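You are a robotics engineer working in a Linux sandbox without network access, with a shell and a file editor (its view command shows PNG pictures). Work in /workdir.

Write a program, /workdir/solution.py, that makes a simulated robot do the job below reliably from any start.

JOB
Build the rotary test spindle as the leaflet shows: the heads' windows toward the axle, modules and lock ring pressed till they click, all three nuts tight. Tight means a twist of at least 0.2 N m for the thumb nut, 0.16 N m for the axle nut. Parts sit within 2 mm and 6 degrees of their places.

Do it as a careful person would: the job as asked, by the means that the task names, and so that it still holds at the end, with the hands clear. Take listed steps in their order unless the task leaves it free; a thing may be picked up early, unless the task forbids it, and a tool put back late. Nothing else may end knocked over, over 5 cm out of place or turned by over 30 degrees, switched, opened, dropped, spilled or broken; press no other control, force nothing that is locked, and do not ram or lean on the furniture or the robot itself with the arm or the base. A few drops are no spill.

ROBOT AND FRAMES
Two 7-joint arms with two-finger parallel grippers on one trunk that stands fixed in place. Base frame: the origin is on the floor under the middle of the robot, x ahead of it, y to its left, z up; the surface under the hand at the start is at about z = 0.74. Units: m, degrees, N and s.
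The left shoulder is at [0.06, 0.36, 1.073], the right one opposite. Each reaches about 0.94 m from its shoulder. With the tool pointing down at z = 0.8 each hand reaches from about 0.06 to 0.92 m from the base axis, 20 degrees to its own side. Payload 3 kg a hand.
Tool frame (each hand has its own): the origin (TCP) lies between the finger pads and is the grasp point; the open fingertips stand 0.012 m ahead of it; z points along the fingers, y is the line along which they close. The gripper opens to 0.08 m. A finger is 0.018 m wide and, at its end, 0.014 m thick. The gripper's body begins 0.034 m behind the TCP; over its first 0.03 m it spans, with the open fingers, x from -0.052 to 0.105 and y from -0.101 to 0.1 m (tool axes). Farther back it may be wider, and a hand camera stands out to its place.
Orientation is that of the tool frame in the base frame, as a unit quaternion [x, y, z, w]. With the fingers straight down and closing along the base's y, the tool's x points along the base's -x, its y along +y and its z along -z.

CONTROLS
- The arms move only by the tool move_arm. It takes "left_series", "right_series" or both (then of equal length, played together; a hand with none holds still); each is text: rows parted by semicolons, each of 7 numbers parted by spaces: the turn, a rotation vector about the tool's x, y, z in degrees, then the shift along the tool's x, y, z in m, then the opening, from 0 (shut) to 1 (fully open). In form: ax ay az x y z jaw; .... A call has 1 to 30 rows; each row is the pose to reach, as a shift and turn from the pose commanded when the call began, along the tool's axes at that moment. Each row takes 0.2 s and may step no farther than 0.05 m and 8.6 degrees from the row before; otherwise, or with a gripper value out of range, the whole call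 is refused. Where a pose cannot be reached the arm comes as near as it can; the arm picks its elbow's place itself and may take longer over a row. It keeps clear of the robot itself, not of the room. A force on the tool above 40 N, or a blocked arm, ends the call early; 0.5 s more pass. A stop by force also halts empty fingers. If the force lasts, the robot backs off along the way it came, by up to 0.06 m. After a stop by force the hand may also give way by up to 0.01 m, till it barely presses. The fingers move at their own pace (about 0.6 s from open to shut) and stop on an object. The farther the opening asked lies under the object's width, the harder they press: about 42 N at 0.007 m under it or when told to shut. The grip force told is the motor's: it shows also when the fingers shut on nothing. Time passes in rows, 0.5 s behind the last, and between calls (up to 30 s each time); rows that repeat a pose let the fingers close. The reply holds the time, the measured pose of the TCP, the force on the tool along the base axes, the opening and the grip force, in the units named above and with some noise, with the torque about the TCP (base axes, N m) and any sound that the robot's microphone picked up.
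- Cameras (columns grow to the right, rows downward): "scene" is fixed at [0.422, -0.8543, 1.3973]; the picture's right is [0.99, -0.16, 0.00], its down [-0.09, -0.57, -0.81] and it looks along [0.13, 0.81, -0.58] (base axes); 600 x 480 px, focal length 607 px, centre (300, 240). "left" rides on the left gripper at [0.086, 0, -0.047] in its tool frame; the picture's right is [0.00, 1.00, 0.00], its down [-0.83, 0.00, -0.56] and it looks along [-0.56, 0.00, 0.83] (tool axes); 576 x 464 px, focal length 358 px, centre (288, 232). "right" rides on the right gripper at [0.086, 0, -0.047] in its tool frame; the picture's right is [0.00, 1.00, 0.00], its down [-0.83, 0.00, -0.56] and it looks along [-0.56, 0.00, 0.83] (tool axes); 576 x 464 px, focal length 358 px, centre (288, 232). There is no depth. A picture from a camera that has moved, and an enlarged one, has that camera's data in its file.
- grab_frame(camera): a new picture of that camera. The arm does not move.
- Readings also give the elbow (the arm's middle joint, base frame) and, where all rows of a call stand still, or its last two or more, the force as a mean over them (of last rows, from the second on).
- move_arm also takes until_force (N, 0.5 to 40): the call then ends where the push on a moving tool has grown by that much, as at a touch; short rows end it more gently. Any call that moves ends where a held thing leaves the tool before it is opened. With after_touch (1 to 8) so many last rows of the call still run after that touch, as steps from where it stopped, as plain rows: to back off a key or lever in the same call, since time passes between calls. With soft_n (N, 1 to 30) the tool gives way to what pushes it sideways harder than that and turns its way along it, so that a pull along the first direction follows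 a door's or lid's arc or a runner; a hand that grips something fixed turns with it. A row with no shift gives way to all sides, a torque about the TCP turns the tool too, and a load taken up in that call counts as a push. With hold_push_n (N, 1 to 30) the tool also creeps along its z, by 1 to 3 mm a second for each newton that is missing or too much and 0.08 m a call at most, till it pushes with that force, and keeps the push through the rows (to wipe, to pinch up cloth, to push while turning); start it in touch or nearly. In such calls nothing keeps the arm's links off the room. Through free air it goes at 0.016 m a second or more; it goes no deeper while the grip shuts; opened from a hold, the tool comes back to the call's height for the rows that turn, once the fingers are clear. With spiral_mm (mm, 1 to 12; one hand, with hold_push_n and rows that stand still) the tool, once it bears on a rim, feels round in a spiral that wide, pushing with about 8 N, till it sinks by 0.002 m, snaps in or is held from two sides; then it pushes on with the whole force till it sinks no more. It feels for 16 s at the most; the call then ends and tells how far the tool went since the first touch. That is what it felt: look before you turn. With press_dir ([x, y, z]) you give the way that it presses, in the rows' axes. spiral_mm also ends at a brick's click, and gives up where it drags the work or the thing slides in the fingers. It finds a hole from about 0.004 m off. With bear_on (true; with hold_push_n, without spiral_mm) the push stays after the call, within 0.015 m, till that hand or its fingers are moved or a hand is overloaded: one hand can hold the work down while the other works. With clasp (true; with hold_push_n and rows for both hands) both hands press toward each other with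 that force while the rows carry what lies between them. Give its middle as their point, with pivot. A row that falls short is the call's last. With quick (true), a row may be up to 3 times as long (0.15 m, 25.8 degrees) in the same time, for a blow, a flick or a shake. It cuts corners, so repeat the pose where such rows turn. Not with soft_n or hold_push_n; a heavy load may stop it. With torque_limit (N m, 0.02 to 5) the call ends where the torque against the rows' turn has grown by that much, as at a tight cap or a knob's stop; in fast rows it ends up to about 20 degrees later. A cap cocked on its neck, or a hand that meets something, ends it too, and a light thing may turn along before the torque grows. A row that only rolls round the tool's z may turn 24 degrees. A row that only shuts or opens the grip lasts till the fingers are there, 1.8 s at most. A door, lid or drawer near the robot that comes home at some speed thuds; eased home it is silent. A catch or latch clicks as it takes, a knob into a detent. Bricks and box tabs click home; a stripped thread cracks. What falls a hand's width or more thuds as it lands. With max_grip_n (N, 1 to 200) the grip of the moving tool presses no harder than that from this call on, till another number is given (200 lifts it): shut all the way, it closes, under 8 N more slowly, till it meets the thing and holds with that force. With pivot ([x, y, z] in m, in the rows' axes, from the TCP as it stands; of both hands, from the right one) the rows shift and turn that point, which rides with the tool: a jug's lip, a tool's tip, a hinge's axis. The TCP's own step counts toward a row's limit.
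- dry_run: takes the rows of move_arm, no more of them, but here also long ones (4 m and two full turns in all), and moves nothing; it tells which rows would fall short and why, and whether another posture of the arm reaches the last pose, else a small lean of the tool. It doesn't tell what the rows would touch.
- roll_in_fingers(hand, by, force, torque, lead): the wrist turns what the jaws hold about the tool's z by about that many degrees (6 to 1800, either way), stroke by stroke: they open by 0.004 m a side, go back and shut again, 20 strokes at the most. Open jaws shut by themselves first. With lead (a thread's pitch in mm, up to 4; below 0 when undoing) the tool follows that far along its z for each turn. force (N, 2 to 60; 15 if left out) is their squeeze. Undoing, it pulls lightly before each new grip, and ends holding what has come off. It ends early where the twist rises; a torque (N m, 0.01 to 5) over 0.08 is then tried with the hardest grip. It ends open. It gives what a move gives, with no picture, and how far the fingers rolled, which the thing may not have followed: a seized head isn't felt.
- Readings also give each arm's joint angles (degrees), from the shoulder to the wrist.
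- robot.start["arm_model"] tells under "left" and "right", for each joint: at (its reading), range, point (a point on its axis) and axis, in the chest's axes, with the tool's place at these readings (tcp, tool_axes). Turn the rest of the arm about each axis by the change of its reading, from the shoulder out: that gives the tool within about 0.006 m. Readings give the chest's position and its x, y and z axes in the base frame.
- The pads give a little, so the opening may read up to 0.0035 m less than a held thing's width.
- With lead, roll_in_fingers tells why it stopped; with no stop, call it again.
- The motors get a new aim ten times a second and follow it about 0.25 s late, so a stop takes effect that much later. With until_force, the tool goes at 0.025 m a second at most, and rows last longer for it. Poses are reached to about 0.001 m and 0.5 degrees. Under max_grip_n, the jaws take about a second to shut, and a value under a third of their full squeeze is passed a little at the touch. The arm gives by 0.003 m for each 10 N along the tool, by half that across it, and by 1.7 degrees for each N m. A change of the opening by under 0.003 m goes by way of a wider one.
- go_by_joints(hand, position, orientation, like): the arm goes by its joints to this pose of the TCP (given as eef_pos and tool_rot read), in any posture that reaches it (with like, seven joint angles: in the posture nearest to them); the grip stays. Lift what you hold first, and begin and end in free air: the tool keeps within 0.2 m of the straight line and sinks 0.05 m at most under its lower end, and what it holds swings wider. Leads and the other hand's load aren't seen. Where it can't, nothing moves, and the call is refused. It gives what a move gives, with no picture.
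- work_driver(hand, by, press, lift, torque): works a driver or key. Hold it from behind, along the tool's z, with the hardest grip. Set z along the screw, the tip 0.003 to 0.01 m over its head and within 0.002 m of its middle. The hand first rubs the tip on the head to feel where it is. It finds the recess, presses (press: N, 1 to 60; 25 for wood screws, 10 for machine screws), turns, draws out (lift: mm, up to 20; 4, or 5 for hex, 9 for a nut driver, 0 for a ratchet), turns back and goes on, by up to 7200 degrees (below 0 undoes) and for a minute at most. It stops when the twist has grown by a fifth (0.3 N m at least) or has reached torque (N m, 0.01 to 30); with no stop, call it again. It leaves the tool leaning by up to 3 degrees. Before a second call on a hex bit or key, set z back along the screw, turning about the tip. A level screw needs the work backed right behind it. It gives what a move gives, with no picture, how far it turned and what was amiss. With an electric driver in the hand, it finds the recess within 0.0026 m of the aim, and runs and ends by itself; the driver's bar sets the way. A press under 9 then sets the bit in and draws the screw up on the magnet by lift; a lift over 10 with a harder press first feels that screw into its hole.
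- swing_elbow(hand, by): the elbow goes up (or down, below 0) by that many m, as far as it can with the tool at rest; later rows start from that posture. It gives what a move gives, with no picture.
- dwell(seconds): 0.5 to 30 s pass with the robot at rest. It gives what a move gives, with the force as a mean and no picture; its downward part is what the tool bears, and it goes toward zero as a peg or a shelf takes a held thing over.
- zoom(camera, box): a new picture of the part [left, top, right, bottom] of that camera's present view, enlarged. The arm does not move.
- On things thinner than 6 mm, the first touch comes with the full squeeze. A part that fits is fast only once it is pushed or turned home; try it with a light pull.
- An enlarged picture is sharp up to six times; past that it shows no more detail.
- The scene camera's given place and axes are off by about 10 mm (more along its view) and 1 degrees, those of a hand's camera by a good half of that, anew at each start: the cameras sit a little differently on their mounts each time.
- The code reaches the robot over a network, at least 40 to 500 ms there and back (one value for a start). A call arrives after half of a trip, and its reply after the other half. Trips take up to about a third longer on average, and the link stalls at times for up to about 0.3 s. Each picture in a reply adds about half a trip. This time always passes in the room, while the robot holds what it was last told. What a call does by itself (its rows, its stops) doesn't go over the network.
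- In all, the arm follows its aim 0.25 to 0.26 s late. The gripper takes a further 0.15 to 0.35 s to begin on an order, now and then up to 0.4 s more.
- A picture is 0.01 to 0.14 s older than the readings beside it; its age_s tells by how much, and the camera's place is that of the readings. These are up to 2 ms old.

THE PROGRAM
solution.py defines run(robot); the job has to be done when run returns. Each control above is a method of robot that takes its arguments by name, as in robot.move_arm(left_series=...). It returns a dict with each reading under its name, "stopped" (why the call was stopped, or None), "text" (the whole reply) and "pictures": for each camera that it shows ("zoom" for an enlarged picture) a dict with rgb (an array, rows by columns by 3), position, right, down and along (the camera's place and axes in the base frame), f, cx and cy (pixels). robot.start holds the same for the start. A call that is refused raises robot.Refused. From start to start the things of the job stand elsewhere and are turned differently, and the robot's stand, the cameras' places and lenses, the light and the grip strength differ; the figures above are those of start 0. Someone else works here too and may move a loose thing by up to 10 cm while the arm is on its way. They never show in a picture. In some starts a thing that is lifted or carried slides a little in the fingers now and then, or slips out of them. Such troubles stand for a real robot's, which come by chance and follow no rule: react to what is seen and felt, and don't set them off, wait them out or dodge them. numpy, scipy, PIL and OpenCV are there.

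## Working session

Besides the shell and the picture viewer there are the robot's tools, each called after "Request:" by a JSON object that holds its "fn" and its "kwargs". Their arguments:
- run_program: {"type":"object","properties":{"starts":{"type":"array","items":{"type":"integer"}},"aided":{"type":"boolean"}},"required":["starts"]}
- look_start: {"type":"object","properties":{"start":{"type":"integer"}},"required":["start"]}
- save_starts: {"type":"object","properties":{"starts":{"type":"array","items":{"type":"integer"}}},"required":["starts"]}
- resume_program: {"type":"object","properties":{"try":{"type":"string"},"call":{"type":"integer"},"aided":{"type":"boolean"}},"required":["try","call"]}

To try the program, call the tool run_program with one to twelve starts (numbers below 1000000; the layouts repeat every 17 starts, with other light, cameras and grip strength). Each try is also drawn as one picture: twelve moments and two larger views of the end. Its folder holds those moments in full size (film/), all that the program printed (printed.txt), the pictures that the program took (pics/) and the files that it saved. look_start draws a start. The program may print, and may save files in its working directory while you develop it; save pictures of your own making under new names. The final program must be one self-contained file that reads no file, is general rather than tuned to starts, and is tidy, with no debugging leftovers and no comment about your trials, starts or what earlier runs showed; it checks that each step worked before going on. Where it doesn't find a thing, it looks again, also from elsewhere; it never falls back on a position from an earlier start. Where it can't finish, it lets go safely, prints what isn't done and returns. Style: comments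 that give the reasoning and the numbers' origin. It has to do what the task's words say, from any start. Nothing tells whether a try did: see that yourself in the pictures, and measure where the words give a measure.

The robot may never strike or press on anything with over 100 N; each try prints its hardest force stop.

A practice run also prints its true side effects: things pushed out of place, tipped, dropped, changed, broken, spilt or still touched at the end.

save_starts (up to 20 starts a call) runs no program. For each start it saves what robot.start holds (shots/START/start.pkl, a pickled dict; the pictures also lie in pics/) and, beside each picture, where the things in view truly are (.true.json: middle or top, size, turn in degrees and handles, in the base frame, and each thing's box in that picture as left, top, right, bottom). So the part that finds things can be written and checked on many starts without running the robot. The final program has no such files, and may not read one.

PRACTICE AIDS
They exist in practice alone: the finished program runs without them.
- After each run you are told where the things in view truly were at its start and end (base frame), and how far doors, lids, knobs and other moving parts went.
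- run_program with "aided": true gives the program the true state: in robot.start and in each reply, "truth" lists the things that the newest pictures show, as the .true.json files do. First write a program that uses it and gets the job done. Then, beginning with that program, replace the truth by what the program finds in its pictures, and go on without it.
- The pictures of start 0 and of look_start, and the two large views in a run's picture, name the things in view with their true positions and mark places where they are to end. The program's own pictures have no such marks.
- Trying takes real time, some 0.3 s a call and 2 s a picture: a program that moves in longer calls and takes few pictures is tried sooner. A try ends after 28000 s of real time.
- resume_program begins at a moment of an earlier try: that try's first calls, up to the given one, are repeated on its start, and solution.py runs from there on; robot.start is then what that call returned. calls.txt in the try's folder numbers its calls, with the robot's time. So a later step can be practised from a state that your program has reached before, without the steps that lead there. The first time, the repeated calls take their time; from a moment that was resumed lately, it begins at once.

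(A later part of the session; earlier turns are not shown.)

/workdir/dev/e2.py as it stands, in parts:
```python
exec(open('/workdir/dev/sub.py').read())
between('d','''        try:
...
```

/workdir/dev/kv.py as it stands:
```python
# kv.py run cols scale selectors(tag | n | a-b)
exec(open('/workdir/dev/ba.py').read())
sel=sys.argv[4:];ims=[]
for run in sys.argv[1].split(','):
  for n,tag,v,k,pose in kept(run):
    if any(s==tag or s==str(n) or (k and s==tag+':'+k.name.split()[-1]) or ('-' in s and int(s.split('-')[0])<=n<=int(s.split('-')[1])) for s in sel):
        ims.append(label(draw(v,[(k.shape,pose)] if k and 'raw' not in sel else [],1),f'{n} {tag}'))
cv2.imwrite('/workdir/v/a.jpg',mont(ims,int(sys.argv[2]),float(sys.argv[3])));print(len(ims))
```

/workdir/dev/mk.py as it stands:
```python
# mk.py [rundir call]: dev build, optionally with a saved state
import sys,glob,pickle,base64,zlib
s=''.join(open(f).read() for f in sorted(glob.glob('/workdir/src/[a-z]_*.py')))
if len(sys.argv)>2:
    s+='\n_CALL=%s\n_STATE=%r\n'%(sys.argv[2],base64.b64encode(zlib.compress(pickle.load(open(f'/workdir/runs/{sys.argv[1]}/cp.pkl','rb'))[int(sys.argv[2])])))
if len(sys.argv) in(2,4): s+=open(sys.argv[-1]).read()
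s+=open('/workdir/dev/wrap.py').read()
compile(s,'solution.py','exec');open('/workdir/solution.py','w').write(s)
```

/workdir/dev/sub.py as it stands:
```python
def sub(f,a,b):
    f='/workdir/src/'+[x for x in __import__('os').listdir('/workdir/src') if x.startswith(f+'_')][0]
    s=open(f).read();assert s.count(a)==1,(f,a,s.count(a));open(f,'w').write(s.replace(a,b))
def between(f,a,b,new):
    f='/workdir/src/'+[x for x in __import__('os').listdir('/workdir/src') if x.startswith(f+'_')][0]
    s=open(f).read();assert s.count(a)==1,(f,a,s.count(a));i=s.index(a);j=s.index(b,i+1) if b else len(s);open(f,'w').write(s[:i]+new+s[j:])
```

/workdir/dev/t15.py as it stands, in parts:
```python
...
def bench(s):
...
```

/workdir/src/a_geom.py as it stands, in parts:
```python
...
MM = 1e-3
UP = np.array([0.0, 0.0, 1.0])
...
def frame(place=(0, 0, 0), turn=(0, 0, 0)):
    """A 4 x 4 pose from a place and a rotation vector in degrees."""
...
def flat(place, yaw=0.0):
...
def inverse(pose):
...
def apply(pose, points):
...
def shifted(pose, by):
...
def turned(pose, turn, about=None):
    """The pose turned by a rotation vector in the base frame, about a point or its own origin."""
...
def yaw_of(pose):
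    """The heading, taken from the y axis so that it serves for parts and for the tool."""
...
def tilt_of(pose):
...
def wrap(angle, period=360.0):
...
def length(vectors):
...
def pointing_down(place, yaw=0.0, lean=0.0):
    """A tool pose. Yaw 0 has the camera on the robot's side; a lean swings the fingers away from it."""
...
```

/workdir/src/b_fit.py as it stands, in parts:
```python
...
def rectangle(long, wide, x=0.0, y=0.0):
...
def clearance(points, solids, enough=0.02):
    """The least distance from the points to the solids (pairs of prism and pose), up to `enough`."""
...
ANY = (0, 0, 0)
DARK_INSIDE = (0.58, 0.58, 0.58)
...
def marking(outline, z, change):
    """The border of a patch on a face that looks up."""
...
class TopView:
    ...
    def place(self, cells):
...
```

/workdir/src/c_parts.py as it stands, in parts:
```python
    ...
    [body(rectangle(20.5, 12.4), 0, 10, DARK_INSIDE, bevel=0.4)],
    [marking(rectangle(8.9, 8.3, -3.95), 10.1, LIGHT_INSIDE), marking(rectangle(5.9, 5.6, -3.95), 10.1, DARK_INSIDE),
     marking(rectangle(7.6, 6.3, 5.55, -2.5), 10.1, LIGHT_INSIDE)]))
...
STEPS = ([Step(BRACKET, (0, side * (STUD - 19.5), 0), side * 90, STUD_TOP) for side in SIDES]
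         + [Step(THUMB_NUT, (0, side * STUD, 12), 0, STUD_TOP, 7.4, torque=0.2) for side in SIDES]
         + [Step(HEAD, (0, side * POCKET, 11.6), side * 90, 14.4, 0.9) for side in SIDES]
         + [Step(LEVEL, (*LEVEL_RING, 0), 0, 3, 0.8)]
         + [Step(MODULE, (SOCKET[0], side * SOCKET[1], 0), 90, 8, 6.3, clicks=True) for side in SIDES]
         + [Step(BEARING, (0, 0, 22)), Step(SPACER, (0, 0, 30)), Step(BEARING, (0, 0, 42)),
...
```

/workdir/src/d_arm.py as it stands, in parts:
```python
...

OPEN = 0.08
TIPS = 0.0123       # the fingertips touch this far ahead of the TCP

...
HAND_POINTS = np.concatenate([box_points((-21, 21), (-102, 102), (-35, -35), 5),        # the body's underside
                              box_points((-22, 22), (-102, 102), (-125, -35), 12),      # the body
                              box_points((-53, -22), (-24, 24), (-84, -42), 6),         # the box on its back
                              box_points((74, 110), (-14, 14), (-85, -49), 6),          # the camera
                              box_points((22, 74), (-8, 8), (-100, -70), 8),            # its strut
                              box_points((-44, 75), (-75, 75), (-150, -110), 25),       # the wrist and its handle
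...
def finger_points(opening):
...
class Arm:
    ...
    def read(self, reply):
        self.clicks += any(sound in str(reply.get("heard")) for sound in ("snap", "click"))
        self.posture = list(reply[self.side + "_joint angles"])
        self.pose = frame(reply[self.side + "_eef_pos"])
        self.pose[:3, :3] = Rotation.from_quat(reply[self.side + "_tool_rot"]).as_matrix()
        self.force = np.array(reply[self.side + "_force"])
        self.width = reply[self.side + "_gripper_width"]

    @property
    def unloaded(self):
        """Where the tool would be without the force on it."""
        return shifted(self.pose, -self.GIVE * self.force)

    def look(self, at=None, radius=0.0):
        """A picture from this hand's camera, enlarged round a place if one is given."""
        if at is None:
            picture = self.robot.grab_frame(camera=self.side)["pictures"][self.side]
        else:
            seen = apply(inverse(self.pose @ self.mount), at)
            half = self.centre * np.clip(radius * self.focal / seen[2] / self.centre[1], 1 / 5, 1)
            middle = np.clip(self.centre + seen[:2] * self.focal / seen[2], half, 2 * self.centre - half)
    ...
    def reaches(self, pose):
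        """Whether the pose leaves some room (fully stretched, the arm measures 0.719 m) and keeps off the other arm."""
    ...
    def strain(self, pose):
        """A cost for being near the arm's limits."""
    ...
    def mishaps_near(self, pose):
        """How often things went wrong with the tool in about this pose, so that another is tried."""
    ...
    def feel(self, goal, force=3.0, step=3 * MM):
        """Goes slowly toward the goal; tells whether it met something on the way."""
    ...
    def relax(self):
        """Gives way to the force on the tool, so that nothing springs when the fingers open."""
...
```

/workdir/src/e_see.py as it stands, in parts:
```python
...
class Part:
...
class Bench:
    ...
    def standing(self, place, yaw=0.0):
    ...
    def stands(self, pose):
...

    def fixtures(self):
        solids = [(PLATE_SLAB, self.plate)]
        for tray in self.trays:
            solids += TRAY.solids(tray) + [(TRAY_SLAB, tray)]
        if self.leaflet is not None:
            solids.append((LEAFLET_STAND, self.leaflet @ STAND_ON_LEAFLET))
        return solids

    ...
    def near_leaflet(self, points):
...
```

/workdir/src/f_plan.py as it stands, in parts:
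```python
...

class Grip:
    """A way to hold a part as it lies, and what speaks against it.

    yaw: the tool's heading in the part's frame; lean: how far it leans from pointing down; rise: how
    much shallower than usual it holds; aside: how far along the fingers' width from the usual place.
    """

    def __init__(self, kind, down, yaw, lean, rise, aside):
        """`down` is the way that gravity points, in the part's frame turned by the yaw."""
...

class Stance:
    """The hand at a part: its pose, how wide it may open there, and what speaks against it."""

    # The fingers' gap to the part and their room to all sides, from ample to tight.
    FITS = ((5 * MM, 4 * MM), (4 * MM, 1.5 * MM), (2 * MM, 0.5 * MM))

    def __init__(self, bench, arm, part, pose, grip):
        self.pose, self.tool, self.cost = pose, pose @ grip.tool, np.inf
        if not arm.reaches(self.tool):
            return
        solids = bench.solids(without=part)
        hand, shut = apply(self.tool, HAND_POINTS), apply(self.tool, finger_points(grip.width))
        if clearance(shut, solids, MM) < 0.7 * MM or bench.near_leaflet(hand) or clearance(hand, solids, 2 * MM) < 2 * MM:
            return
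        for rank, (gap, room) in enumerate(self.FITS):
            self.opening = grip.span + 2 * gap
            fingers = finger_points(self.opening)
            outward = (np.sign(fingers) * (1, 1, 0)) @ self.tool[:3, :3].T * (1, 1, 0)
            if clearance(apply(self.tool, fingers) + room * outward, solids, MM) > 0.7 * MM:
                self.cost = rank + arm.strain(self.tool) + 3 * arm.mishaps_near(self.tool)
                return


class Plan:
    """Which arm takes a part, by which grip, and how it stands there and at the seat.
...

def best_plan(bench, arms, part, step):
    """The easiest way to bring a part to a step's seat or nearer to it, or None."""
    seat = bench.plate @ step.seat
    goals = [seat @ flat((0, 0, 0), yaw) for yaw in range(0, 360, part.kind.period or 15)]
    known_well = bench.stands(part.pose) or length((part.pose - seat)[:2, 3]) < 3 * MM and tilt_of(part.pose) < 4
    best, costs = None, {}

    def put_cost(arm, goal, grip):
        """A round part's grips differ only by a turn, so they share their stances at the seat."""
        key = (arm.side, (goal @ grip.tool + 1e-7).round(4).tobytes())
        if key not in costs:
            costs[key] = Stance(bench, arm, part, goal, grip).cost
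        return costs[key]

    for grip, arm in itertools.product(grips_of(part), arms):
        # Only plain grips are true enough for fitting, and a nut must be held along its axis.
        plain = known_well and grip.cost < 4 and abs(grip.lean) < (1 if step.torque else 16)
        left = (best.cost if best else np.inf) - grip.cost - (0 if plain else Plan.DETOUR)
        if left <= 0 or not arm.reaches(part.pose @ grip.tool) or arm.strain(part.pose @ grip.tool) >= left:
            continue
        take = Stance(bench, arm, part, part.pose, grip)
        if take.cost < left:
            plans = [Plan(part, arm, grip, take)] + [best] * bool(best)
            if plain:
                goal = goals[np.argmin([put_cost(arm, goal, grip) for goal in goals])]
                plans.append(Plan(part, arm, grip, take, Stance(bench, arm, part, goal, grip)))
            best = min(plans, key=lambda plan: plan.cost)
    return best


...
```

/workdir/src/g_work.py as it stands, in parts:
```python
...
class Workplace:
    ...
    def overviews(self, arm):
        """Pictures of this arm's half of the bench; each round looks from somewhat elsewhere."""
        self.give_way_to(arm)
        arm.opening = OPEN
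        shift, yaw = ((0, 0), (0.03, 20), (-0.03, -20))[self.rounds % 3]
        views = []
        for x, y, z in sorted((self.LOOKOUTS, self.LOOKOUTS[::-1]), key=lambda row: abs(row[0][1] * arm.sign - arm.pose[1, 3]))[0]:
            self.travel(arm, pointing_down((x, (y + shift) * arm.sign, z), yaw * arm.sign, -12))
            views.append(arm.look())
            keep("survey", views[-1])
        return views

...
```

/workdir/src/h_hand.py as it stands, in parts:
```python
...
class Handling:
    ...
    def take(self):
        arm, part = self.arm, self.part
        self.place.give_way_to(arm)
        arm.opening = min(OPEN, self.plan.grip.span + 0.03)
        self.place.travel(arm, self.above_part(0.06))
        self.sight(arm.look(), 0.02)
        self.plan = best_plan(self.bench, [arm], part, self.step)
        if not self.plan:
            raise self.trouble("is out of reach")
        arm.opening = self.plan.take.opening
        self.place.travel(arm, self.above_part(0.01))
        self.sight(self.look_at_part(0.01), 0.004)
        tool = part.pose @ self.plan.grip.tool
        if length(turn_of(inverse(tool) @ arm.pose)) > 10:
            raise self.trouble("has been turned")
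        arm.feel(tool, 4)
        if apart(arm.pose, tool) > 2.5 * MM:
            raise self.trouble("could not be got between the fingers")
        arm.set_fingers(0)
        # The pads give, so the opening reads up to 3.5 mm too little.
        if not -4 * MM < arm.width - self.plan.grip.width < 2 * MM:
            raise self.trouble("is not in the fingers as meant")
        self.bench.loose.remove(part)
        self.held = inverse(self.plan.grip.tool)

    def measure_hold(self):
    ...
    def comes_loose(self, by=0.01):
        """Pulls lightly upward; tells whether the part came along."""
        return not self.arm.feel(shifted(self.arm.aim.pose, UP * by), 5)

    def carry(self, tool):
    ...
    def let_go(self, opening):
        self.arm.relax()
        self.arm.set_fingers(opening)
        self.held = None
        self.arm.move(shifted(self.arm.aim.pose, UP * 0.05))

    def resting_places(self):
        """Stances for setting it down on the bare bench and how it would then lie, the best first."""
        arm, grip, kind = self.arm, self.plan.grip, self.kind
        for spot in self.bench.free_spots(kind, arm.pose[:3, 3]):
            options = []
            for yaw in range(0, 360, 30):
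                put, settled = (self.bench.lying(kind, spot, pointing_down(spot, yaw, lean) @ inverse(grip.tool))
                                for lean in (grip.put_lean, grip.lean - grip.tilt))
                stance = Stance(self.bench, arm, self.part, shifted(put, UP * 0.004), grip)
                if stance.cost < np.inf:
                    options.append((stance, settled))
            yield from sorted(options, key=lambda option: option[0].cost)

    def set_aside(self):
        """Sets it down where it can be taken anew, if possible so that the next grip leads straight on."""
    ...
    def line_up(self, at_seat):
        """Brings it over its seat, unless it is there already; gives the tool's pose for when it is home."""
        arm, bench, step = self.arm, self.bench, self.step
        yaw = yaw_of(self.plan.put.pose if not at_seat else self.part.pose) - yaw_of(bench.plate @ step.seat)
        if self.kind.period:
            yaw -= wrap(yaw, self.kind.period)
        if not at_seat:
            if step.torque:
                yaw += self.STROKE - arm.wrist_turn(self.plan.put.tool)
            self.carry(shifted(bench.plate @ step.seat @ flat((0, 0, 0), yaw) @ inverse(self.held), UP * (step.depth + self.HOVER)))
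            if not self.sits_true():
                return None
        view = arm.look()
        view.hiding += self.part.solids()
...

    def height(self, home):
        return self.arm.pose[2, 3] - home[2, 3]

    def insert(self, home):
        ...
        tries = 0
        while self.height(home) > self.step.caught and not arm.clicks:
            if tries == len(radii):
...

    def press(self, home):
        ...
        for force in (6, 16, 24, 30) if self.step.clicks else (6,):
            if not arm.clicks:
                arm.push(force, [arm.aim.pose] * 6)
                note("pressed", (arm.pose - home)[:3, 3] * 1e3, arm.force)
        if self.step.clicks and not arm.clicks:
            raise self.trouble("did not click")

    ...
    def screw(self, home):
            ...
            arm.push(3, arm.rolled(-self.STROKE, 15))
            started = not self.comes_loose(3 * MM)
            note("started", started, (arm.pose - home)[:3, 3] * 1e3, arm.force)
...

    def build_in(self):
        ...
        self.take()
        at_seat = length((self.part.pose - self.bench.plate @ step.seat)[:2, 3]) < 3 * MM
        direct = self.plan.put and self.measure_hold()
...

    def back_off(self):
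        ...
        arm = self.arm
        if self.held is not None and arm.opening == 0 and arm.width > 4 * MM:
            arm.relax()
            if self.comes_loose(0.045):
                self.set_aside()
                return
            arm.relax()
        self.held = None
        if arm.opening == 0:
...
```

View /workdir/v/a.jpg

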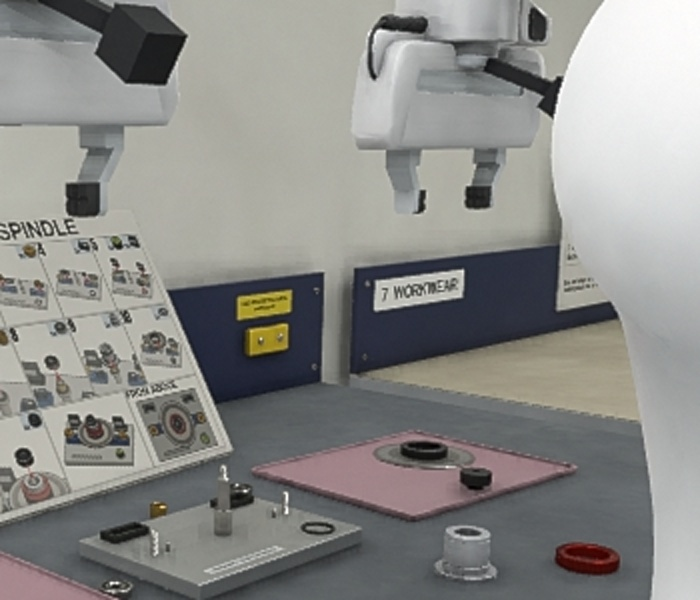

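```bash
cd /workdir && cat > dev/e4.py <<'E'
exec(open('/workdir/dev/sub.py').read())
between('f','class Grip:','class Stance:','''ROUND_STEP = 10     # degrees between the headings that are tried on a round part


class Grip:
    """A way to hold a part as it lies, and what speaks against it.

    yaw: the tool's heading in the part's frame; down: the way that gravity points, in that frame turned
    by the yaw; lean and cant: how far the tool leans about its closing line and across it; rise: how
    much shallower than usual it holds; aside: how far along the fingers' width from the usual place.
    """

    def __init__(self, kind, yaw, down, lean, cant, rise, aside):
        self.kind, self.yaw, self.cant, self.rise, self.aside = kind, yaw, cant, rise, aside
        self.lean = wrap(lean + np.degrees(np.arctan2(down[0], -down[2])))      # on the part
        self.crosswise = bool(kind.period) and yaw % 180 == 90
        self.width = kind.widths[int(self.crosswise)]
        # Fingers that come askew need a wider opening; in shutting they turn the part square.
        self.skew = wrap(yaw, 90) if kind.period else 0.0
        self.span = (self.width + FINGER_WIDTH * abs(np.sin(np.radians(self.skew)))) / np.cos(np.radians(self.skew))
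        # It is set down as near to upright as the hand can lean; the last 14 degrees it tips by itself.
        self.tilt = next(tilt for tilt in (0, 90, -90, 180, -180) if LEANS[0] - 14 < self.lean - tilt < LEANS[1] + 14)
        self.put_lean = min(max(self.lean - self.tilt, LEANS[0]), LEANS[1])
        self.cost = (np.hypot(lean, self.lean - self.tilt) / 11 + abs(self.tilt) / 6 + 12 * abs(down[1])
                     + abs(self.skew) / 3.5 + abs(cant) / 1.5 + rise / (1.5 * MM)
                     + self.crosswise * self.width / 0.01 + (4 + abs(aside) / 0.01 if aside else 0))

    def on_part(self, yaw, cant):
        kind = self.kind
        middle = (kind.tips + kind.height) / 2
        depth = middle - kind.tips - self.rise
        return (flat((0 if self.crosswise else kind.along, 0, middle), yaw) @ frame(turn=(cant, 0, 0))
                @ pointing_down((0, 0, 0), 0, self.lean) @ frame((-self.aside, 0, depth - TIPS)))

    @functools.cached_property
    def tool(self):
        """The tool's pose in the part's frame before the fingers shut."""
        return self.on_part(self.yaw, self.cant)

    @property
    def held(self):
        """The part's pose in the tool frame once they have."""
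        return inverse(self.on_part(self.yaw - self.skew, 0))


@functools.lru_cache(maxsize=16)
def grips_of(kind, gravity):
    """All grips on a part, the easiest first. `gravity` is its direction in the part's frame."""
    skewed = [15, -15, 30, -30, 165, 195, 150, 210] if gravity[2] < -0.95 else []
    leans = (0, 8, -8, 15, -15, 22, -22, LEANS[1], -30, -40, LEANS[0])
    rises = np.arange(0, (kind.height - kind.tips) / 2 + 3 * MM, 1.5 * MM)
    grips = []
    for yaw in [0, 90, 180, 270] + skewed if kind.period else range(0, 360, ROUND_STEP):
        down = apply(flat((0, 0, 0), -yaw), gravity)
        if abs(down[1]) > 0.6:      # the lower finger would have to get under the part
            continue
        lengthwise = bool(kind.period) and yaw % 180 != 90
        asides = [aside for aside in np.array([0, 5, -5, 12, -12, 26, -26]) * MM if abs(aside) < 6 * MM
                  or lengthwise and abs(kind.along + aside * np.cos(np.radians(yaw))) < kind.widths[1] / 2 - 3 * MM]
        grips += [Grip(kind, yaw, down, *choice) for choice in itertools.product(leans, (0, 9, -9), rises, asides)]
    return sorted(grips, key=lambda grip: grip.cost)


''')
sub('f','''    def __init__(self, bench, arm, part, pose, grip):
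        self.pose, self.tool, self.cost = pose, pose @ grip.tool, np.inf
        if not arm.reaches(self.tool):
            return
        solids = bench.solids(without=part)
        hand, shut = apply(self.tool, HAND_POINTS), apply(self.tool, finger_points(grip.width))
        if clearance(shut, solids, MM) < 0.7 * MM or bench.near_leaflet(hand) or clearance(hand, solids, 2 * MM) < 2 * MM:
            return
''','''    def __init__(self, bench, arm, part, grip, tool):
        self.tool, self.cost = tool, np.inf
        hand = apply(tool, HAND_POINTS)
        if not arm.reaches(tool) or bench.near_leaflet(hand):
            return
        solids = bench.solids(without=part)
        shut = apply(tool, finger_points(grip.width))
        if clearance(shut, solids, MM) < 0.7 * MM or clearance(hand, solids, 2 * MM) < 2 * MM:
            return
''')
sub('f','@ self.tool[:3, :3].T * (1, 1, 0)','@ tool[:3, :3].T * (1, 1, 0)')
sub('f','apply(self.tool, fingers) + room','apply(tool, fingers) + room')
sub('f','arm.strain(self.tool) + 3 * arm.mishaps_near(self.tool)','arm.strain(tool) + 3 * arm.mishaps_near(tool)')
between('f','def best_plan(','NO_LOAD','''def best_plan(bench, arms, part, step):
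    """The easiest way to bring a part to a step's seat or nearer to it, or None."""
    seat = bench.plate @ step.seat
    goals = [turned(seat, UP * yaw) for yaw in range(0, 360, part.kind.period or ROUND_STEP)]
    known_well = bench.stands(part.pose) or bench.over_seat(step, part.pose)
    best, puts = None, {}

    def put(arm, grip, tool):
        """A round part's grips differ only by a turn, so they share their stances at the seat."""
        key = (arm.side, (tool + 1e-7).round(4).tobytes())
        if key not in puts:
            puts[key] = Stance(bench, arm, part, grip, tool)
        return puts[key]

    for grip, arm in itertools.product(grips_of(part.kind, tuple(-part.pose[2, :3].round(3))), arms):
        # Only plain grips are true enough for fitting, and a nut must be held along its axis.
        plain = known_well and grip.cost < 4 and abs(grip.lean) < (1 if step.torque else 16)
        left = (best.cost if best else np.inf) - grip.cost - (0 if plain else Plan.DETOUR)
        if left <= 0 or not arm.reaches(tool := part.pose @ grip.tool) or arm.strain(tool) >= left:
            continue
        take = Stance(bench, arm, part, grip, tool)
        if take.cost < left:
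            ends = [put(arm, grip, goal @ grip.tool) for goal in goals if plain] + [None]
            best = min([Plan(part, arm, grip, take, end) for end in ends] + [best] * bool(best), key=lambda plan: plan.cost)
    return best


''')
sub('e','''    def fixtures(self):''','''    def over_seat(self, step, pose):
        return tilt_of(pose) < 4 and length((pose - self.plate @ step.seat)[:2, 3]) < 3 * MM

    def fixtures(self):''')
sub('d','OPEN = 0.08\n','OPEN, FINGER_WIDTH = 0.08, 0.018\n')
sub('h','        self.held = inverse(self.plan.grip.tool)\n','        self.held = self.plan.grip.held\n')
sub('h','pointing_down(spot, yaw, lean) @ inverse(grip.tool))','pointing_down(spot, yaw, lean) @ grip.held)')
sub('h','Stance(self.bench, arm, self.part, shifted(put, UP * 0.004), grip)','Stance(self.bench, arm, self.part, grip, shifted(put @ inverse(grip.held), UP * 0.004))')
sub('h','''        yaw = yaw_of(self.plan.put.pose if not at_seat else self.part.pose) - yaw_of(bench.plate @ step.seat)
''','''        yaw = yaw_of((arm.pose if at_seat else self.plan.put.tool) @ self.held) - yaw_of(bench.plate @ step.seat)
''')
sub('h','at_seat = length((self.part.pose - self.bench.plate @ step.seat)[:2, 3]) < 3 * MM','at_seat = self.bench.over_seat(step, self.part.pose)')
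sub('h','''        if self.held is not None and arm.opening == 0 and arm.width > 4 * MM:
            arm.relax()
            if self.comes_loose(0.045):
                self.set_aside()
                return
            arm.relax()
''','''        arm.relax()
        if self.held is not None and arm.opening == 0 and arm.width > 4 * MM:
            if self.comes_loose(0.045):
                self.set_aside()
                return
            arm.relax()
''')
sub('h','''    def height(self, home):''','''    @property
    def clicked(self):
        return self.step.clicks and self.arm.clicks > 0

    def height(self, home):''')
sub('h','self.step.caught and not arm.clicks:','self.step.caught and not self.clicked:')
sub('h','            if not arm.clicks:','            if not self.clicked:')
sub('h','if self.step.clicks and not arm.clicks:','if self.step.clicks and not self.clicked:')
sub('g','''        for x, y, z in sorted((self.LOOKOUTS, self.LOOKOUTS[::-1]), key=lambda row: abs(row[0][1] * arm.sign - arm.pose[1, 3]))[0]:
''','''        for x, y, z in self.LOOKOUTS:
''')
E
python3 dev/e4.py
cat > dev/t17.py <<'E'
exec(open('/workdir/dev/t15.py').read())
rng=np.random.default_rng(int(sys.argv[1]));n=0;t0=time.time();C=[0,0,0];slow=0
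while time.time()-t0<float(sys.argv[2]):
    s=rng.choice([0,1,2,3,4,5,6,7,11,12,13,14]);B=bench(s);i=rng.integers(16)
    for st in STEPS[:i]:
        B.loose.remove([p for p in B.loose if p.kind is st.kind][0]);B.built.append(Part(st.kind,B.plate@st.seat))
    st=STEPS[i];ps=[p for p in B.loose if p.kind is st.kind];p=ps[rng.integers(len(ps))]
    a=rng.uniform(0,6.28);r=rng.uniform(.03,.1)
    p.pose=B.standing(p.pose[:3,3]+(r*np.cos(a),r*np.sin(a),0),rng.uniform(0,360))
    if clearance(apply(p.pose,p.kind.points)+UP*1e-3,B.solids(p))<0.0005: continue
    t=time.time();pl=best_plan(B,arms,p,st);slow=max(slow,time.time()-t)
    C[0 if not pl else 1 if pl.put else 2]+=1
    if not pl: print(s,p.kind.name,p.pose[:3,3],(inverse(B.leaflet)@p.pose)[:2,3],round(yaw_of(p.pose)),(inverse(B.plate)@p.pose)[:2,3],flush=True)
print('none/direct/stage',C,slow)
E
(python3 dev/t15.py 5 13; python3 dev/t17.py 1 150) & python3 dev/t17.py 2 170; wait
```

```text
11 interface module [0.933 0.058 0.739] [0.108 0.269] -84 [0.323 0.178]
3 spindle hub [ 0.967 -0.252  0.74 ] [ 0.117 -0.356] 4 [ 0.306 -0.283]
3 spindle hub [ 0.956 -0.254  0.74 ] [ 0.107 -0.358] 76 [ 0.296 -0.285]
5 brac:l1 brac:l2 nut:l2 nut:STAGEl27/29 head:l2 head:STAGEl19 leve:l1 modu:l1 modu:l5 bear:l0 spac:l1 bear:r1 hub:l0 disc:r1 ring:r0 nut:r0 7
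13 brac:l3 brac:l5/15 nut:l1 nut:STAGEl15/29 head:r1 head:r1 leve:r1 modu:r2 modu:STAGEl15/8 bear:r0 spac:r1 bear:r1 hub:r0 disc:r1 ring:r0 nut:STAGEr12/8 2
4 ball bearing [ 0.89  -0.417  0.74 ] [ 0.045 -0.238] 165 [ 0.23  -0.298]
13 thumb nut [0.953 0.052 0.74 ] [0.083 0.24 ] 53 [0.293 0.172]
0 thumb nut [0.919 0.312 0.74 ] [0.085 0.295] 163 [0.26  0.332]
12 read head [0.9   0.191 0.74 ] [0.059 0.305] -101 [0.24 0.31]
12 read head [0.907 0.146 0.74 ] [0.066 0.261] 4 [0.247 0.265]
2 read head [0.987 0.386 0.74 ] [0.125 0.436] 12 [0.328 0.406]
13 thumb nut [0.966 0.108 0.74 ] [0.094 0.296] 54 [0.306 0.228]
4 ball bearing [ 0.904 -0.417  0.74 ] [ 0.059 -0.237] 5 [ 0.244 -0.297]
14 bubble level [0.911 0.154 0.739] [0.115 0.285] 17 [0.301 0.224]
2 read head [0.951 0.321 0.74 ] [0.091 0.371] 111 [0.291 0.342]
14 bubble level [0.909 0.105 0.739] [0.114 0.236] -113 [0.299 0.175]
13 thumb nut [0.911 0.111 0.74 ] [0.038 0.297] 88 [0.251 0.231]
4 thumb nut [0.972 0.3   0.74 ] [0.117 0.48 ] 35 [0.312 0.419]
4 thumb nut [0.95  0.246 0.74 ] [0.095 0.426] 16 [0.29  0.365]
12 read head [0.953 0.179 0.74 ] [0.112 0.294] 45 [0.293 0.298]
4 ball bearing [ 0.901 -0.409  0.74 ] [ 0.056 -0.229] -28 [ 0.241 -0.289]
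12 read head [0.935 0.206 0.74 ] [0.094 0.321] -135 [0.275 0.325]
12 read head [0.904 0.124 0.74 ] [0.064 0.239] 20 [0.244 0.244]
13 thumb nut [0.937 0.139 0.74 ] [0.063 0.326] -58 [0.277 0.259]
11 interface module [0.924 0.075 0.739] [0.097 0.285] 35 [0.314 0.195]
none/direct/stage [11, 677, 116] 2.209660291671753
none/direct/stage [12, 705, 130] 13.35291314125061
```

```bash
cd /workdir && echo "STEPS=STEPS[:5]" > dev/p6.py && python3 dev/mk.py dev/p6.py && python3 -m pyflakes solution.py 2>/dev/null | head; cat > dev/sum.py <<'E'
import sys,re,glob
runs=[r for a in sys.argv[1:] for r in sorted(glob.glob(f'/workdir/runs/{a}' + ('' if 'start' in a else '_*')))]
for run in runs:
    print('==',run.split('/')[-1],end='');t=''
    for l in open(f'{run}/log.txt'):
        if not l.startswith('   #'):
            m=re.search(r'heard: [^|]*',l)
            if m: print(' <%s>'%(m[0][7:].strip()),end='')
            m=re.search(r' t=(\d+)',l);t=m[1] if m else t
            if 'REFUSED' in l or 'go_by' in l: print(' <%s>'%l[:40].strip(),end='')
            if 'STOP' in l and 'touch' not in l and 'torque grew' not in l: print(' <@%s>'%(l.split()[0]),end='')
            continue
        w=l[5:].replace('[',' ').replace(']',' ').split();f=lambda *i:','.join('%.1f'%float(w[k]) for k in i)
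        if w[0]=='=====':
            if w[1]!='over': print('\n'+w[-1],w[-3][:4],end='')
        elif w[0]=='landed': print(' L'+f(3),end='')
        elif w[0]=='rubbed': print(' r'+f(4),end='')
        elif w[0]=='pressed': print(' P'+f(3),end='')
        elif w[0]=='started': print(' S'+w[1][0]+f(4),end=' ')
        elif w[0]=='rolled': print('.' if w[2]=='False' and float(w[1])>200 else ' %d%s%s'%(float(w[1]),w[2][0],w[3][2:]),end='')
        elif w[0]=='carried' and (abs(float(w[1]))>0.3 or float(w[2])<0.8): print(' C'+f(1,2),end='')
        elif w[0]=='held' and float(w[4])<0.7: print(' H'+f(4),end='')
        elif w[0]=='plate' and (float(w[6])<0.8 or max(abs(float(w[1])),abs(float(w[2])))>2.5): print(' PL'+f(1,2,6),end='')
        elif w[0]=='built': print(' B'+f(3,4),end='')
        elif w[0]=='recognised': print(' ?(%.0f,%.0f,%.0f t%.0f %s)'%(*map(float,w[3:7]),w[8]),end='')
        elif w[0]=='STAGE': print(' STAGE',end='')
        elif w[0] in('TROUBLE','real','Traceback') or w[0]=='missing' and len(w)>1: print(' !'+re.sub(r'TROUBLE (the )?|stopped in row','',' '.join(w[:14])),end='')
    print(' sim',t)
E
```

```text
(no output)
```

Request:
{"fn": "run_program", "kwargs": {"starts": [5]}}

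```text
start 5: the program ran to its end; ended at 641 s after 360 calls; force stops 1, the hardest at 40 N; side effects: none; picture: runs/019_start5/film.png
truly, at the start (base frame, m): head bracket middle [0.82, 0.43, 0.747], turned 143.0 degrees; read head middle [0.58, 0.464, 0.745], turned -129.0 degrees; ball bearing middle [0.714, -0.106, 0.744], turned 86.0 degrees; head bracket middle [0.658, 0.349, 0.751], turned -58.0 degrees; read head middle [0.802, 0.362, 0.745], turned 35.0 degrees; ball bearing middle [0.597, 0.164, 0.744], turned 45.0 degrees; bubble level middle [0.376, 0.249, 0.746], turned 73.0 degrees; bearing spacer middle [0.715, 0.004, 0.746], turned -24.0 degrees; spindle hub middle [0.444, -0.074, 0.757], turned 96.0 degrees; code disc middle [0.666, -0.349, 0.75], turned -94.0 degrees; thumb nut middle [0.892, 0.26, 0.747], turned 33.0 degrees; interface module middle [0.811, 0.291, 0.756], turned -134.0 degrees; thumb nut middle [0.511, 0.431, 0.749], turned 35.0 degrees; interface module middle [0.566, 0.307, 0.76], turned -119.0 degrees; lock ring middle [0.387, -0.161, 0.745], turned -154.0 degrees; axle nut middle [0.561, -0.279, 0.753], turned 175.0 degrees
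truly, at the end (base frame, m): head bracket middle [0.607, 0.091, 0.763], turned 90.0 degrees; read head middle [0.608, 0.076, 0.773], turned 90.0 degrees; ball bearing middle [0.714, -0.106, 0.744], turned 86.0 degrees; head bracket middle [0.609, -0.03, 0.763], turned -90.0 degrees; read head middle [0.802, 0.362, 0.745], turned 35.0 degrees; ball bearing middle [0.597, 0.164, 0.744], turned 45.0 degrees; bubble level middle [0.376, 0.249, 0.746], turned 73.0 degrees; bearing spacer middle [0.715, 0.004, 0.746], turned -24.0 degrees; spindle hub middle [0.444, -0.074, 0.757], turned 96.0 degrees; code disc middle [0.666, -0.349, 0.75], turned -94.0 degrees; thumb nut middle [0.609, -0.049, 0.775], turned 154.0 degrees; interface module middle [0.811, 0.291, 0.756], turned -134.0 degrees; thumb nut middle [0.607, 0.111, 0.775], turned 65.0 degrees; interface module middle [0.566, 0.307, 0.76], turned -119.0 degrees; lock ring middle [0.387, -0.161, 0.745], turned -154.0 degrees; axle nut middle [0.561, -0.279, 0.753], turned 175.0 degrees
Trying again, as the thumb nut is not where it was.
Trying again, as stopped in row 1 (left hand): the force on the tool passed its limit at 40 N (the readings are from after the stop); the commanded pose is now the measured one.
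The spindle is built.
```

```bash
cd /workdir; python3 dev/sum.py 019; n=$(grep -n "passed its limit" runs/019_start5/log.txt | head -1 | cut -d: -f1); sed -n "$((n-8)),$((n+6))p" runs/019_start5/log.txt | cut -c1-260
```

```text
== 019_start5
41 brac L20.4 r2.1 L-0.2 P-0.2 B-0.2,0.8
63 brac L-0.1 P-0.1 B-0.1,1.0
82 nut !thumb nut is not where it was ?(511,431,749 t18 0.91)
117 nut STAGE
130 nut L5.8 SF5.0  ST5.0 ....... 35T12 10T30 B0.0,1.0
200 nut STAGE
213 nut L5.6 SF5.0  ST4.8 ....... 13T12 22T30 B-0.1,1.0
283 head <@289> ! 1 (left hand): the force on the tool passed its ?(584,462,745 t0 0.82)
321 head STAGE
335 head H0.6 C-0.1,0.8 L1.7 r1.6 r-0.5 P-0.6 B-0.3,0.9 !real time 1081 cpu 63 sim 641
   # ===== read head checkpoint 283
284 move_arm left=21:5.296 -9.865 -124.4 509.2 117.4 10.42 0.53 -> t=499.6 p=[568.4,472.3,827.0] yaw=51.9 z=[7.1,-5.8] F=[0.2,-0.7,-0.2] T=[0.01,-0.03,0.02] w=42.8 g=0.0 q=[-4,20,-7,136,27,21,16]  
285 grab_frame camera=left ->   
   # seen read head 0.96 [-0.2  -0.14  0.  ] [579.52 463.84 740.1 ] -128.43
286 move_arm left=3:-0.08254 0.02417 0.4735 -0.346 -0.83 51.5 0.28 -> t=501.4 p=[575.5,465.4,776.6] yaw=51.5 z=[7.0,-5.6] F=[0.3,-0.9,0.2] T=[0.0,0.03,0.0] w=22.7 g=0.1 q=[-6,28,-3,132,32,16,12]  
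287 zoom camera=left box=[203.461, 252.497, 383.461, 397.496] ->   
   # seen read head 0.97 [ 0.47 -0.17 -0.  ] [579.99 463.67 740.1 ] -128.57
288 move_arm left=6:0.00847 0.02244 0.1492 -0.527 -0.384 15.9 0.28 until_force=4 -> t=503.4 p=[577.9,464.3,761.1] yaw=51.4 z=[6.9,-5.4] F=[0.4,-0.1,0.3] T=[0.0,-0.01,-0.03] w=22.7 g=0.1 q=[-7,31,-2,131,32,14,12]  
289 move_arm left=1:0 0 0 0 0 0 0 -> t=504.5 p=[578.0,464.3,762.8] yaw=51.4 z=[7.0,-5.6] F=[0.8,-0.1,4.5] T=[0.05,-0.02,0.03] w=0.0 g=23.9 q=[-7,31,-2,131,32,14,12] STOP stops so far: 1, the hardest at 40 N | stopped in row 1 (left hand): the force on the tool
   # TROUBLE stopped in row 1 (left hand): the force on the tool passed its limit at 40 N (the readings are from after the stop); the commanded pose is now the measured one
290 move_arm left=3:0 0 0 0 0 0 0 -> t=506.1 p=[577.5,464.8,762.6] yaw=51.4 z=[7.0,-5.5] F=[-0.7,1.2,3.9] T=[-0.05,-0.01,0.0] w=0.0 g=23.9 q=[-7,31,-2,131,32,14,12]  stops so far: 1, the hardest at 40 N
291 move_arm left=1:0 0 0 -0.075 0.008 -1.186 0 -> t=507.0 p=[577.5,464.8,762.8] yaw=51.4 z=[7.0,-5.5] F=[-0.4,0.5,1.3] T=[-0.03,-0.03,0.01] w=0.0 g=24.3 q=[-7,31,-2,131,32,14,12]  stops so far: 1, the hardest at 40 N
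292 move_arm left=1:0 0 0 0 0 0 0.075 -> t=508.4 p=[577.5,464.8,762.7] yaw=51.4 z=[7.0,-5.5] F=[-0.1,-0.6,-0.5] T=[0.04,-0.01,0.02] w=5.9 g=0.0 q=[-7,31,-2,131,32,14,12]  stops so far: 1, the hardest at 40 N
293 move_arm left=5:-0 -0 0 0.024 -13.52 -85.06 0.075 -> t=510.0 p=[577.3,463.2,848.5] yaw=51.4 z=[7.0,-5.5] F=[0.5,0.8,-0.9] T=[-0.02,-0.01,0.02] w=5.9 g=0.0 q=[-2,18,-9,135,24,24,20]  stops so far: 1, the hardest at 40 N
294 move_arm left=12:-15.18 16.05 70.26 136.9 88.05 -197 1 -> t=513.1 p=[399.1,431.7,1030.4] yaw=-20.2 z=[-11.0,4.0] F=[-0.4,0.7,0.9] T=[-0.02,0.02,0.02] w=80.5 g=0.0 q=[3,-27,-12,150,-12,68,-22]  stops so far: 1, the hardest at 40 N
```

```bash
cd /workdir && python3 dev/kv.py 019_start5 4 0.5 285-288 321-345; sed -n '/checkpoint 321/,/checkpoint 335/p' runs/019_start5/log.txt | cut -c1-200 | head -12;  sed -n '/checkpoint 130/,/checkpoint 200/p' runs/019_start5/log.txt | cut -c1-190 | sed -n '18,42p'
```

```text
9
   # ===== read head checkpoint 321
322 move_arm left=30:4.448 3.297 -125.3 -22.22 5.772 33.84 0.53 -> t=578.4 p=[575.0,469.8,828.7] yaw=-123.2 z=[6.8,-5.9] F=[0.0,0.5,-0.7] T=[0.01,-0.03,0.01] w=42.3 g=0.1 q=[-10,20,-1,135,22,21,-155] 
323 move_arm left=1:-0.000424 0.1469 7.817 0.201 -0.788 1.07 0.53 -> t=579.2 p=[575.1,470.7,828.2] yaw=-131.5 z=[6.9,-5.9] F=[0.2,-0.2,-0.2] T=[0.0,0.0,0.01] w=42.3 g=0.0 q=[-12,20,0,135,20,21,-162]  
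324 grab_frame camera=left ->   
   # seen read head 0.64 [-0.09  0.01  0.  ] [584.07 462.16 740.1 ] -131.01
325 move_arm left=3:0.009035 -0.0104 -0.04828 -0.173 -0.173 52.24 0.28 -> t=581.0 p=[581.4,466.3,775.9] yaw=-131.0 z=[6.8,-5.9] F=[0.6,0.3,0.8] T=[0.03,0.0,0.0] w=22.0 g=0.1 q=[-12,29,2,132,24,15,-165
326 zoom camera=left box=[199.67, 253.885, 380.389, 399.464] ->   
   # seen read head 0.97 [ 0.13 -0.17 -0.  ] [584.2  461.99 740.1 ] -131.00
327 move_arm left=6:0.008095 -0.01794 -0.01788 -0.236 0.196 15.75 0.28 until_force=4 -> t=583.2 p=[583.6,463.6,760.6] yaw=-131.0 z=[6.8,-5.9] F=[0.6,-0.2,0.5] T=[-0.02,-0.01,-0.04] w=22.0 g=0.0 q=[-12
328 move_arm left=1:0 0 0 0 0 0 0 -> t=584.5 p=[583.6,463.8,760.7] yaw=-131.0 z=[6.9,-5.9] F=[-0.1,1.7,-0.7] T=[0.01,0.0,0.03] w=11.8 g=30.5 q=[-12,31,2,130,25,14,-165]  stops so far: 1, the hardest a
329 move_arm left=4:0 -0 0 0.003 1.567 -9.876 0 until_force=5 -> t=585.9 p=[582.8,463.9,770.9] yaw=-131.0 z=[6.8,-5.9] F=[0.5,0.7,0.1] T=[-0.01,0.0,0.01] w=11.8 g=30.7 q=[-12,30,2,131,24,15,-165]  sto
   # STAGE [0.45 0.24 0.74] 0.00 0
142 move_arm left=7:-0.01577 -0.008632 -0.1972 -0.537 -0.252 32.14 0 until_force=3.0 -> t=247.1 p=[610.4,110.9,798.8] yaw=65.9 z=[-0.2,-0.3] F=[-0.8,-0.5,-0.3] T=[-0.01,0.02,0.03] w=24.2 g=3
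   # ===== over checkpoint 142
143 move_arm left=8:-0.00267 -0.01322 0.00949 0.02 -0.021 15.54 0 until_force=3.0 -> t=248.8 p=[610.0,111.0,792.0] yaw=65.9 z=[-0.1,-0.2] F=[0.4,-0.3,-2.4] T=[0.0,-0.03,0.0] w=24.2 g=30.7 q=
   # landed [-0.37  0.32  5.85] [ 0.4 -0.3 -2.4]
144 move_arm left=19:0 -0 -89.9 0 0 0 0 hold_push_n=3 press_dir=[-0.001, -0.002, 1.0] -> t=253.2 p=[609.3,110.5,791.2] yaw=155.4 z=[-0.1,-0.1] F=[-3.9,0.9,1.5] T=[0.03,0.0,0.04] w=24.2 g=30.
145 move_arm left=2:0 -0 -0 -0.006 0.003 -3 0 until_force=5 -> t=254.2 p=[609.3,110.5,791.2] yaw=155.3 z=[-0.1,-0.1] F=[-3.2,0.8,-3.8] T=[-0.02,0.0,-0.03] w=24.2 g=30.7 q=[-5,40,29,113,-32,3
   # started False [-1.07 -0.18  5.05] [-3.2  0.8 -3.8]
146 move_arm left=19:0 -0 90 0 0 0 0 hold_push_n=3 press_dir=[0.002, -0.001, 1.0] -> t=258.5 p=[610.3,111.1,791.8] yaw=65.7 z=[0.1,-0.1] F=[0.8,0.3,2.1] T=[0.03,0.0,-0.03] w=24.2 g=31.0 q=[4
147 move_arm left=19:-0 0 -90 0 0 0 0 hold_push_n=3 press_dir=[-0.001, -0.002, 1.0] -> t=262.9 p=[609.3,110.5,791.1] yaw=155.3 z=[-0.1,0.0] F=[-4.0,0.8,2.0] T=[0.0,0.06,-0.02] w=24.1 g=30.4 
148 move_arm left=2:-0 -0 -0 -0.006 0.003 -3 0 until_force=5 -> t=264.2 p=[609.3,110.5,791.1] yaw=155.5 z=[0.0,-0.0] F=[-0.7,0.3,-0.8] T=[-0.01,-0.01,-0.06] w=24.1 g=30.7 q=[-8,41,32,112,-36
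   # started True [-1.07 -0.18  4.95] [-0.7  0.3 -0.8]
149 move_arm left=3:0 0 0 0 0 0 0 -> t=265.4 p=[609.3,110.5,791.1] yaw=155.4 z=[-0.2,0.0] F=[-4.7,0.5,0.8] T=[0.06,0.02,-0.04] w=24.1 g=31.4 q=[-8,41,32,112,-36,37,-157]  
150 move_arm left=1:0 0 0 -0.674 0.223 -0.238 0 -> t=266.3 p=[609.3,110.5,791.1] yaw=155.5 z=[-0.1,0.1] F=[-1.0,-0.1,-3.0] T=[0.05,-0.03,-0.04] w=24.1 g=30.5 q=[-8,41,32,112,-36,37,-157]  
151 move_arm left=1:0 0 0 0 0 0 0.4375 -> t=267.5 p=[609.6,110.4,791.5] yaw=155.5 z=[-0.1,0.1] F=[-0.8,-0.5,0.9] T=[0.03,0.02,0.0] w=35.0 g=0.0 q=[-8,41,32,112,-36,37,-157]  
152 move_arm left=1:0.06117 0.1166 -6.2e-05 -0.056 0.033 4.439 0.4375 -> t=268.3 p=[609.7,110.8,786.7] yaw=155.5 z=[-0.1,0.1] F=[-0.5,0.2,0.3] T=[0.03,-0.01,-0.03] w=35.0 g=0.0 q=[-8,42,32,1
153 move_arm left=12:0 0 90.04 0 0 0 0.4375 -> t=271.3 p=[608.8,111.1,786.8] yaw=65.9 z=[0.3,-0.1] F=[0.0,0.3,0.4] T=[0.01,0.03,0.0] w=35.0 g=0.0 q=[44,37,-19,114,21,32,76]  
154 move_arm left=1:0 0 0 0 0 0 0 -> t=272.5 p=[609.5,111.0,787.1] yaw=65.8 z=[-0.1,0.2] F=[1.2,-0.5,0.0] T=[-0.01,0.05,0.0] w=24.0 g=31.3 q=[44,37,-19,114,21,33,76]  
155 move_arm left=12:-0 0 -89.99 -0 0 0.75 0 torque_limit=0.12 -> t=275.5 p=[608.7,110.7,786.7] yaw=155.5 z=[0.3,-0.2] F=[-2.3,1.1,2.4] T=[-0.02,0.03,-0.04] w=23.8 g=31.0 q=[-8,42,32,113,-37
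   # rolled 270.06 False 0.12 [-1.67  0.02  0.55] [-2.3  1.1  2.4] 23.80
156 move_arm left=1:0 0 0 0 0 0 0.4375 -> t=276.7 p=[609.7,111.3,785.7] yaw=155.5 z=[-0.1,0.2] F=[-0.6,0.4,0.1] T=[0.02,0.0,0.02] w=34.8 g=0.1 q=[-8,42,32,112,-37,37,-156]  
157 move_arm left=1:-0.009133 -0.009108 -1e-06 -0.191 -0.004 -0.897 0.4375 -> t=277.5 p=[609.6,111.4,786.8] yaw=155.5 z=[-0.1,0.2] F=[0.4,-0.5,0.6] T=[0.0,0.0,0.03] w=34.8 g=0.0 q=[-8,42,32,
158 move_arm left=12:-0 0 90 0 0 0 0.4375 -> t=280.8 p=[609.4,110.8,786.4] yaw=65.7 z=[-0.3,-0.0] F=[-0.7,-0.1,0.1] T=[0.01,0.0,0.0] w=34.8 g=0.0 q=[43,37,-18,113,21,33,76]  
159 move_arm left=1:0 0 0 0 0 0 0 -> t=281.9 p=[610.0,111.9,787.4] yaw=65.6 z=[-0.2,0.1] F=[0.6,2.2,1.9] T=[-0.02,0.01,-0.02] w=24.1 g=30.7 q=[43,37,-18,113,20,33,76]  
160 move_arm left=12:-0 -0 -90 -0 -0 0.75 0 torque_limit=0.12 -> t=284.9 p=[608.3,111.0,786.7] yaw=154.9 z=[0.0,0.1] F=[-2.4,1.1,0.4] T=[-0.05,-0.03,0.03] w=23.8 g=31.0 q=[-9,42,33,112,-38,3
   # rolled 270.60 False 0.12 [-2.07  0.32  0.55] [-2.4  1.1  0.4] 23.80
```

View /workdir/v/a.jpg

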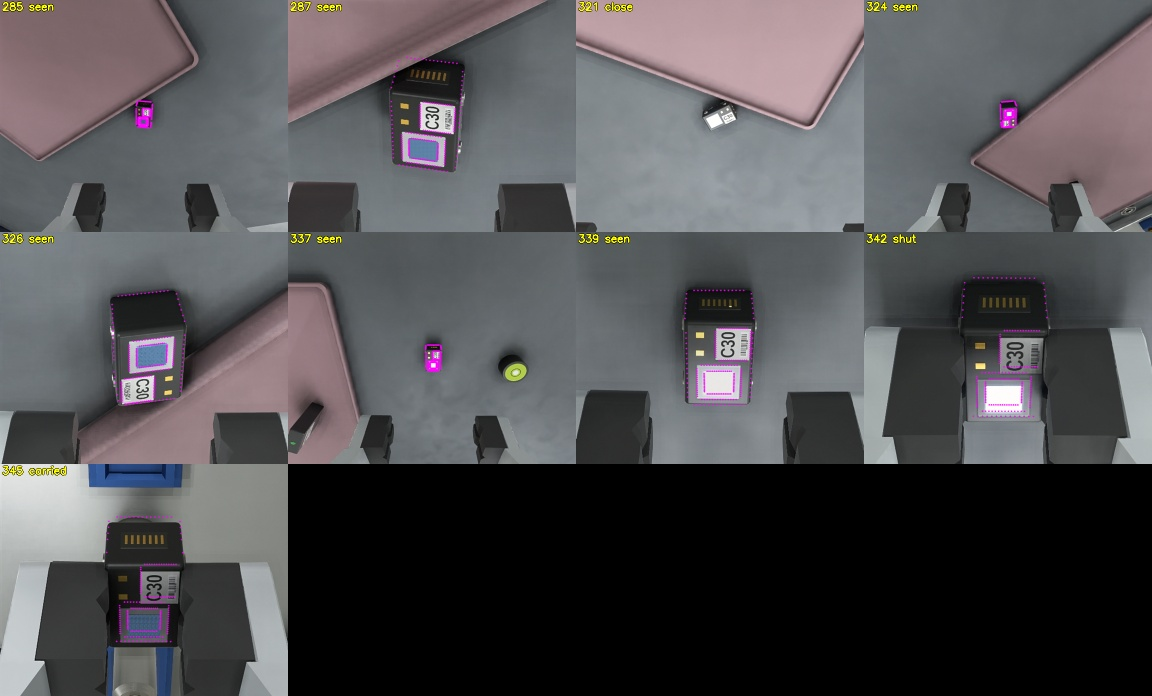

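```bash
cd /workdir && cat > dev/e5.py <<'E'
exec(open('/workdir/dev/sub.py').read())
sub('c','marking(rectangle(5.9, 5.6, -3.95), 10.1, DARK_INSIDE)','marking(rectangle(5.9, 5.6, -3.95), 10.1, ANY)')
sub('f','''        # It is set down as near''','''        self.overlap = (kind.height - kind.tips - rise + FINGER_WIDTH / 3 * abs(np.sin(np.radians(lean)))
                        - self.width / 2 * abs(np.sin(np.radians(cant))))
        # It is set down as near''')
sub('f','    return sorted(grips, key=','    return sorted((grip for grip in grips if grip.overlap > 2.8 * MM), key=')
sub('h','''        return not self.arm.feel(shifted(self.arm.aim.pose, UP * by), 5)
''','''        before = self.arm.pose
        return not self.arm.feel(shifted(self.arm.aim.pose, UP * by), 5) and self.height(before) > 0.4 * by
''')
sub('h','self.comes_loose(3 * MM)','self.comes_loose(4 * MM)')
E
python3 dev/e5.py; (python3 dev/t15.py 0 1 2 3 4 5 & python3 dev/t15.py 6 7 11 12 13 14; wait) | grep -o "^[0-9]* \|[a-z]*:\(STAGE\|NONE\)[^ ]*" | tr '\n' ' '; python3 dev/mk.py
```

```text
0  6  nut:STAGEl10 modu:STAGEl10 1  brac:STAGEl11 7  brac:STAGEl17 spac:STAGEr15/-8 2  head:STAGEl16/22 nut:STAGEr12/8 11  brac:STAGEl11 modu:STAGEl16/29 3  hub:STAGEr15/29 12  head:STAGEl15/15 modu:STAGEl14 4  nut:STAGEl13/15 head:STAGEl16/15 modu:STAGEl11 13  nut:STAGEl15/29 modu:STAGEl15/8 nut:STAGEr12/8 14  head:STAGEl11 5  nut:STAGEl27/29 head:STAGEl20/-8 
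```

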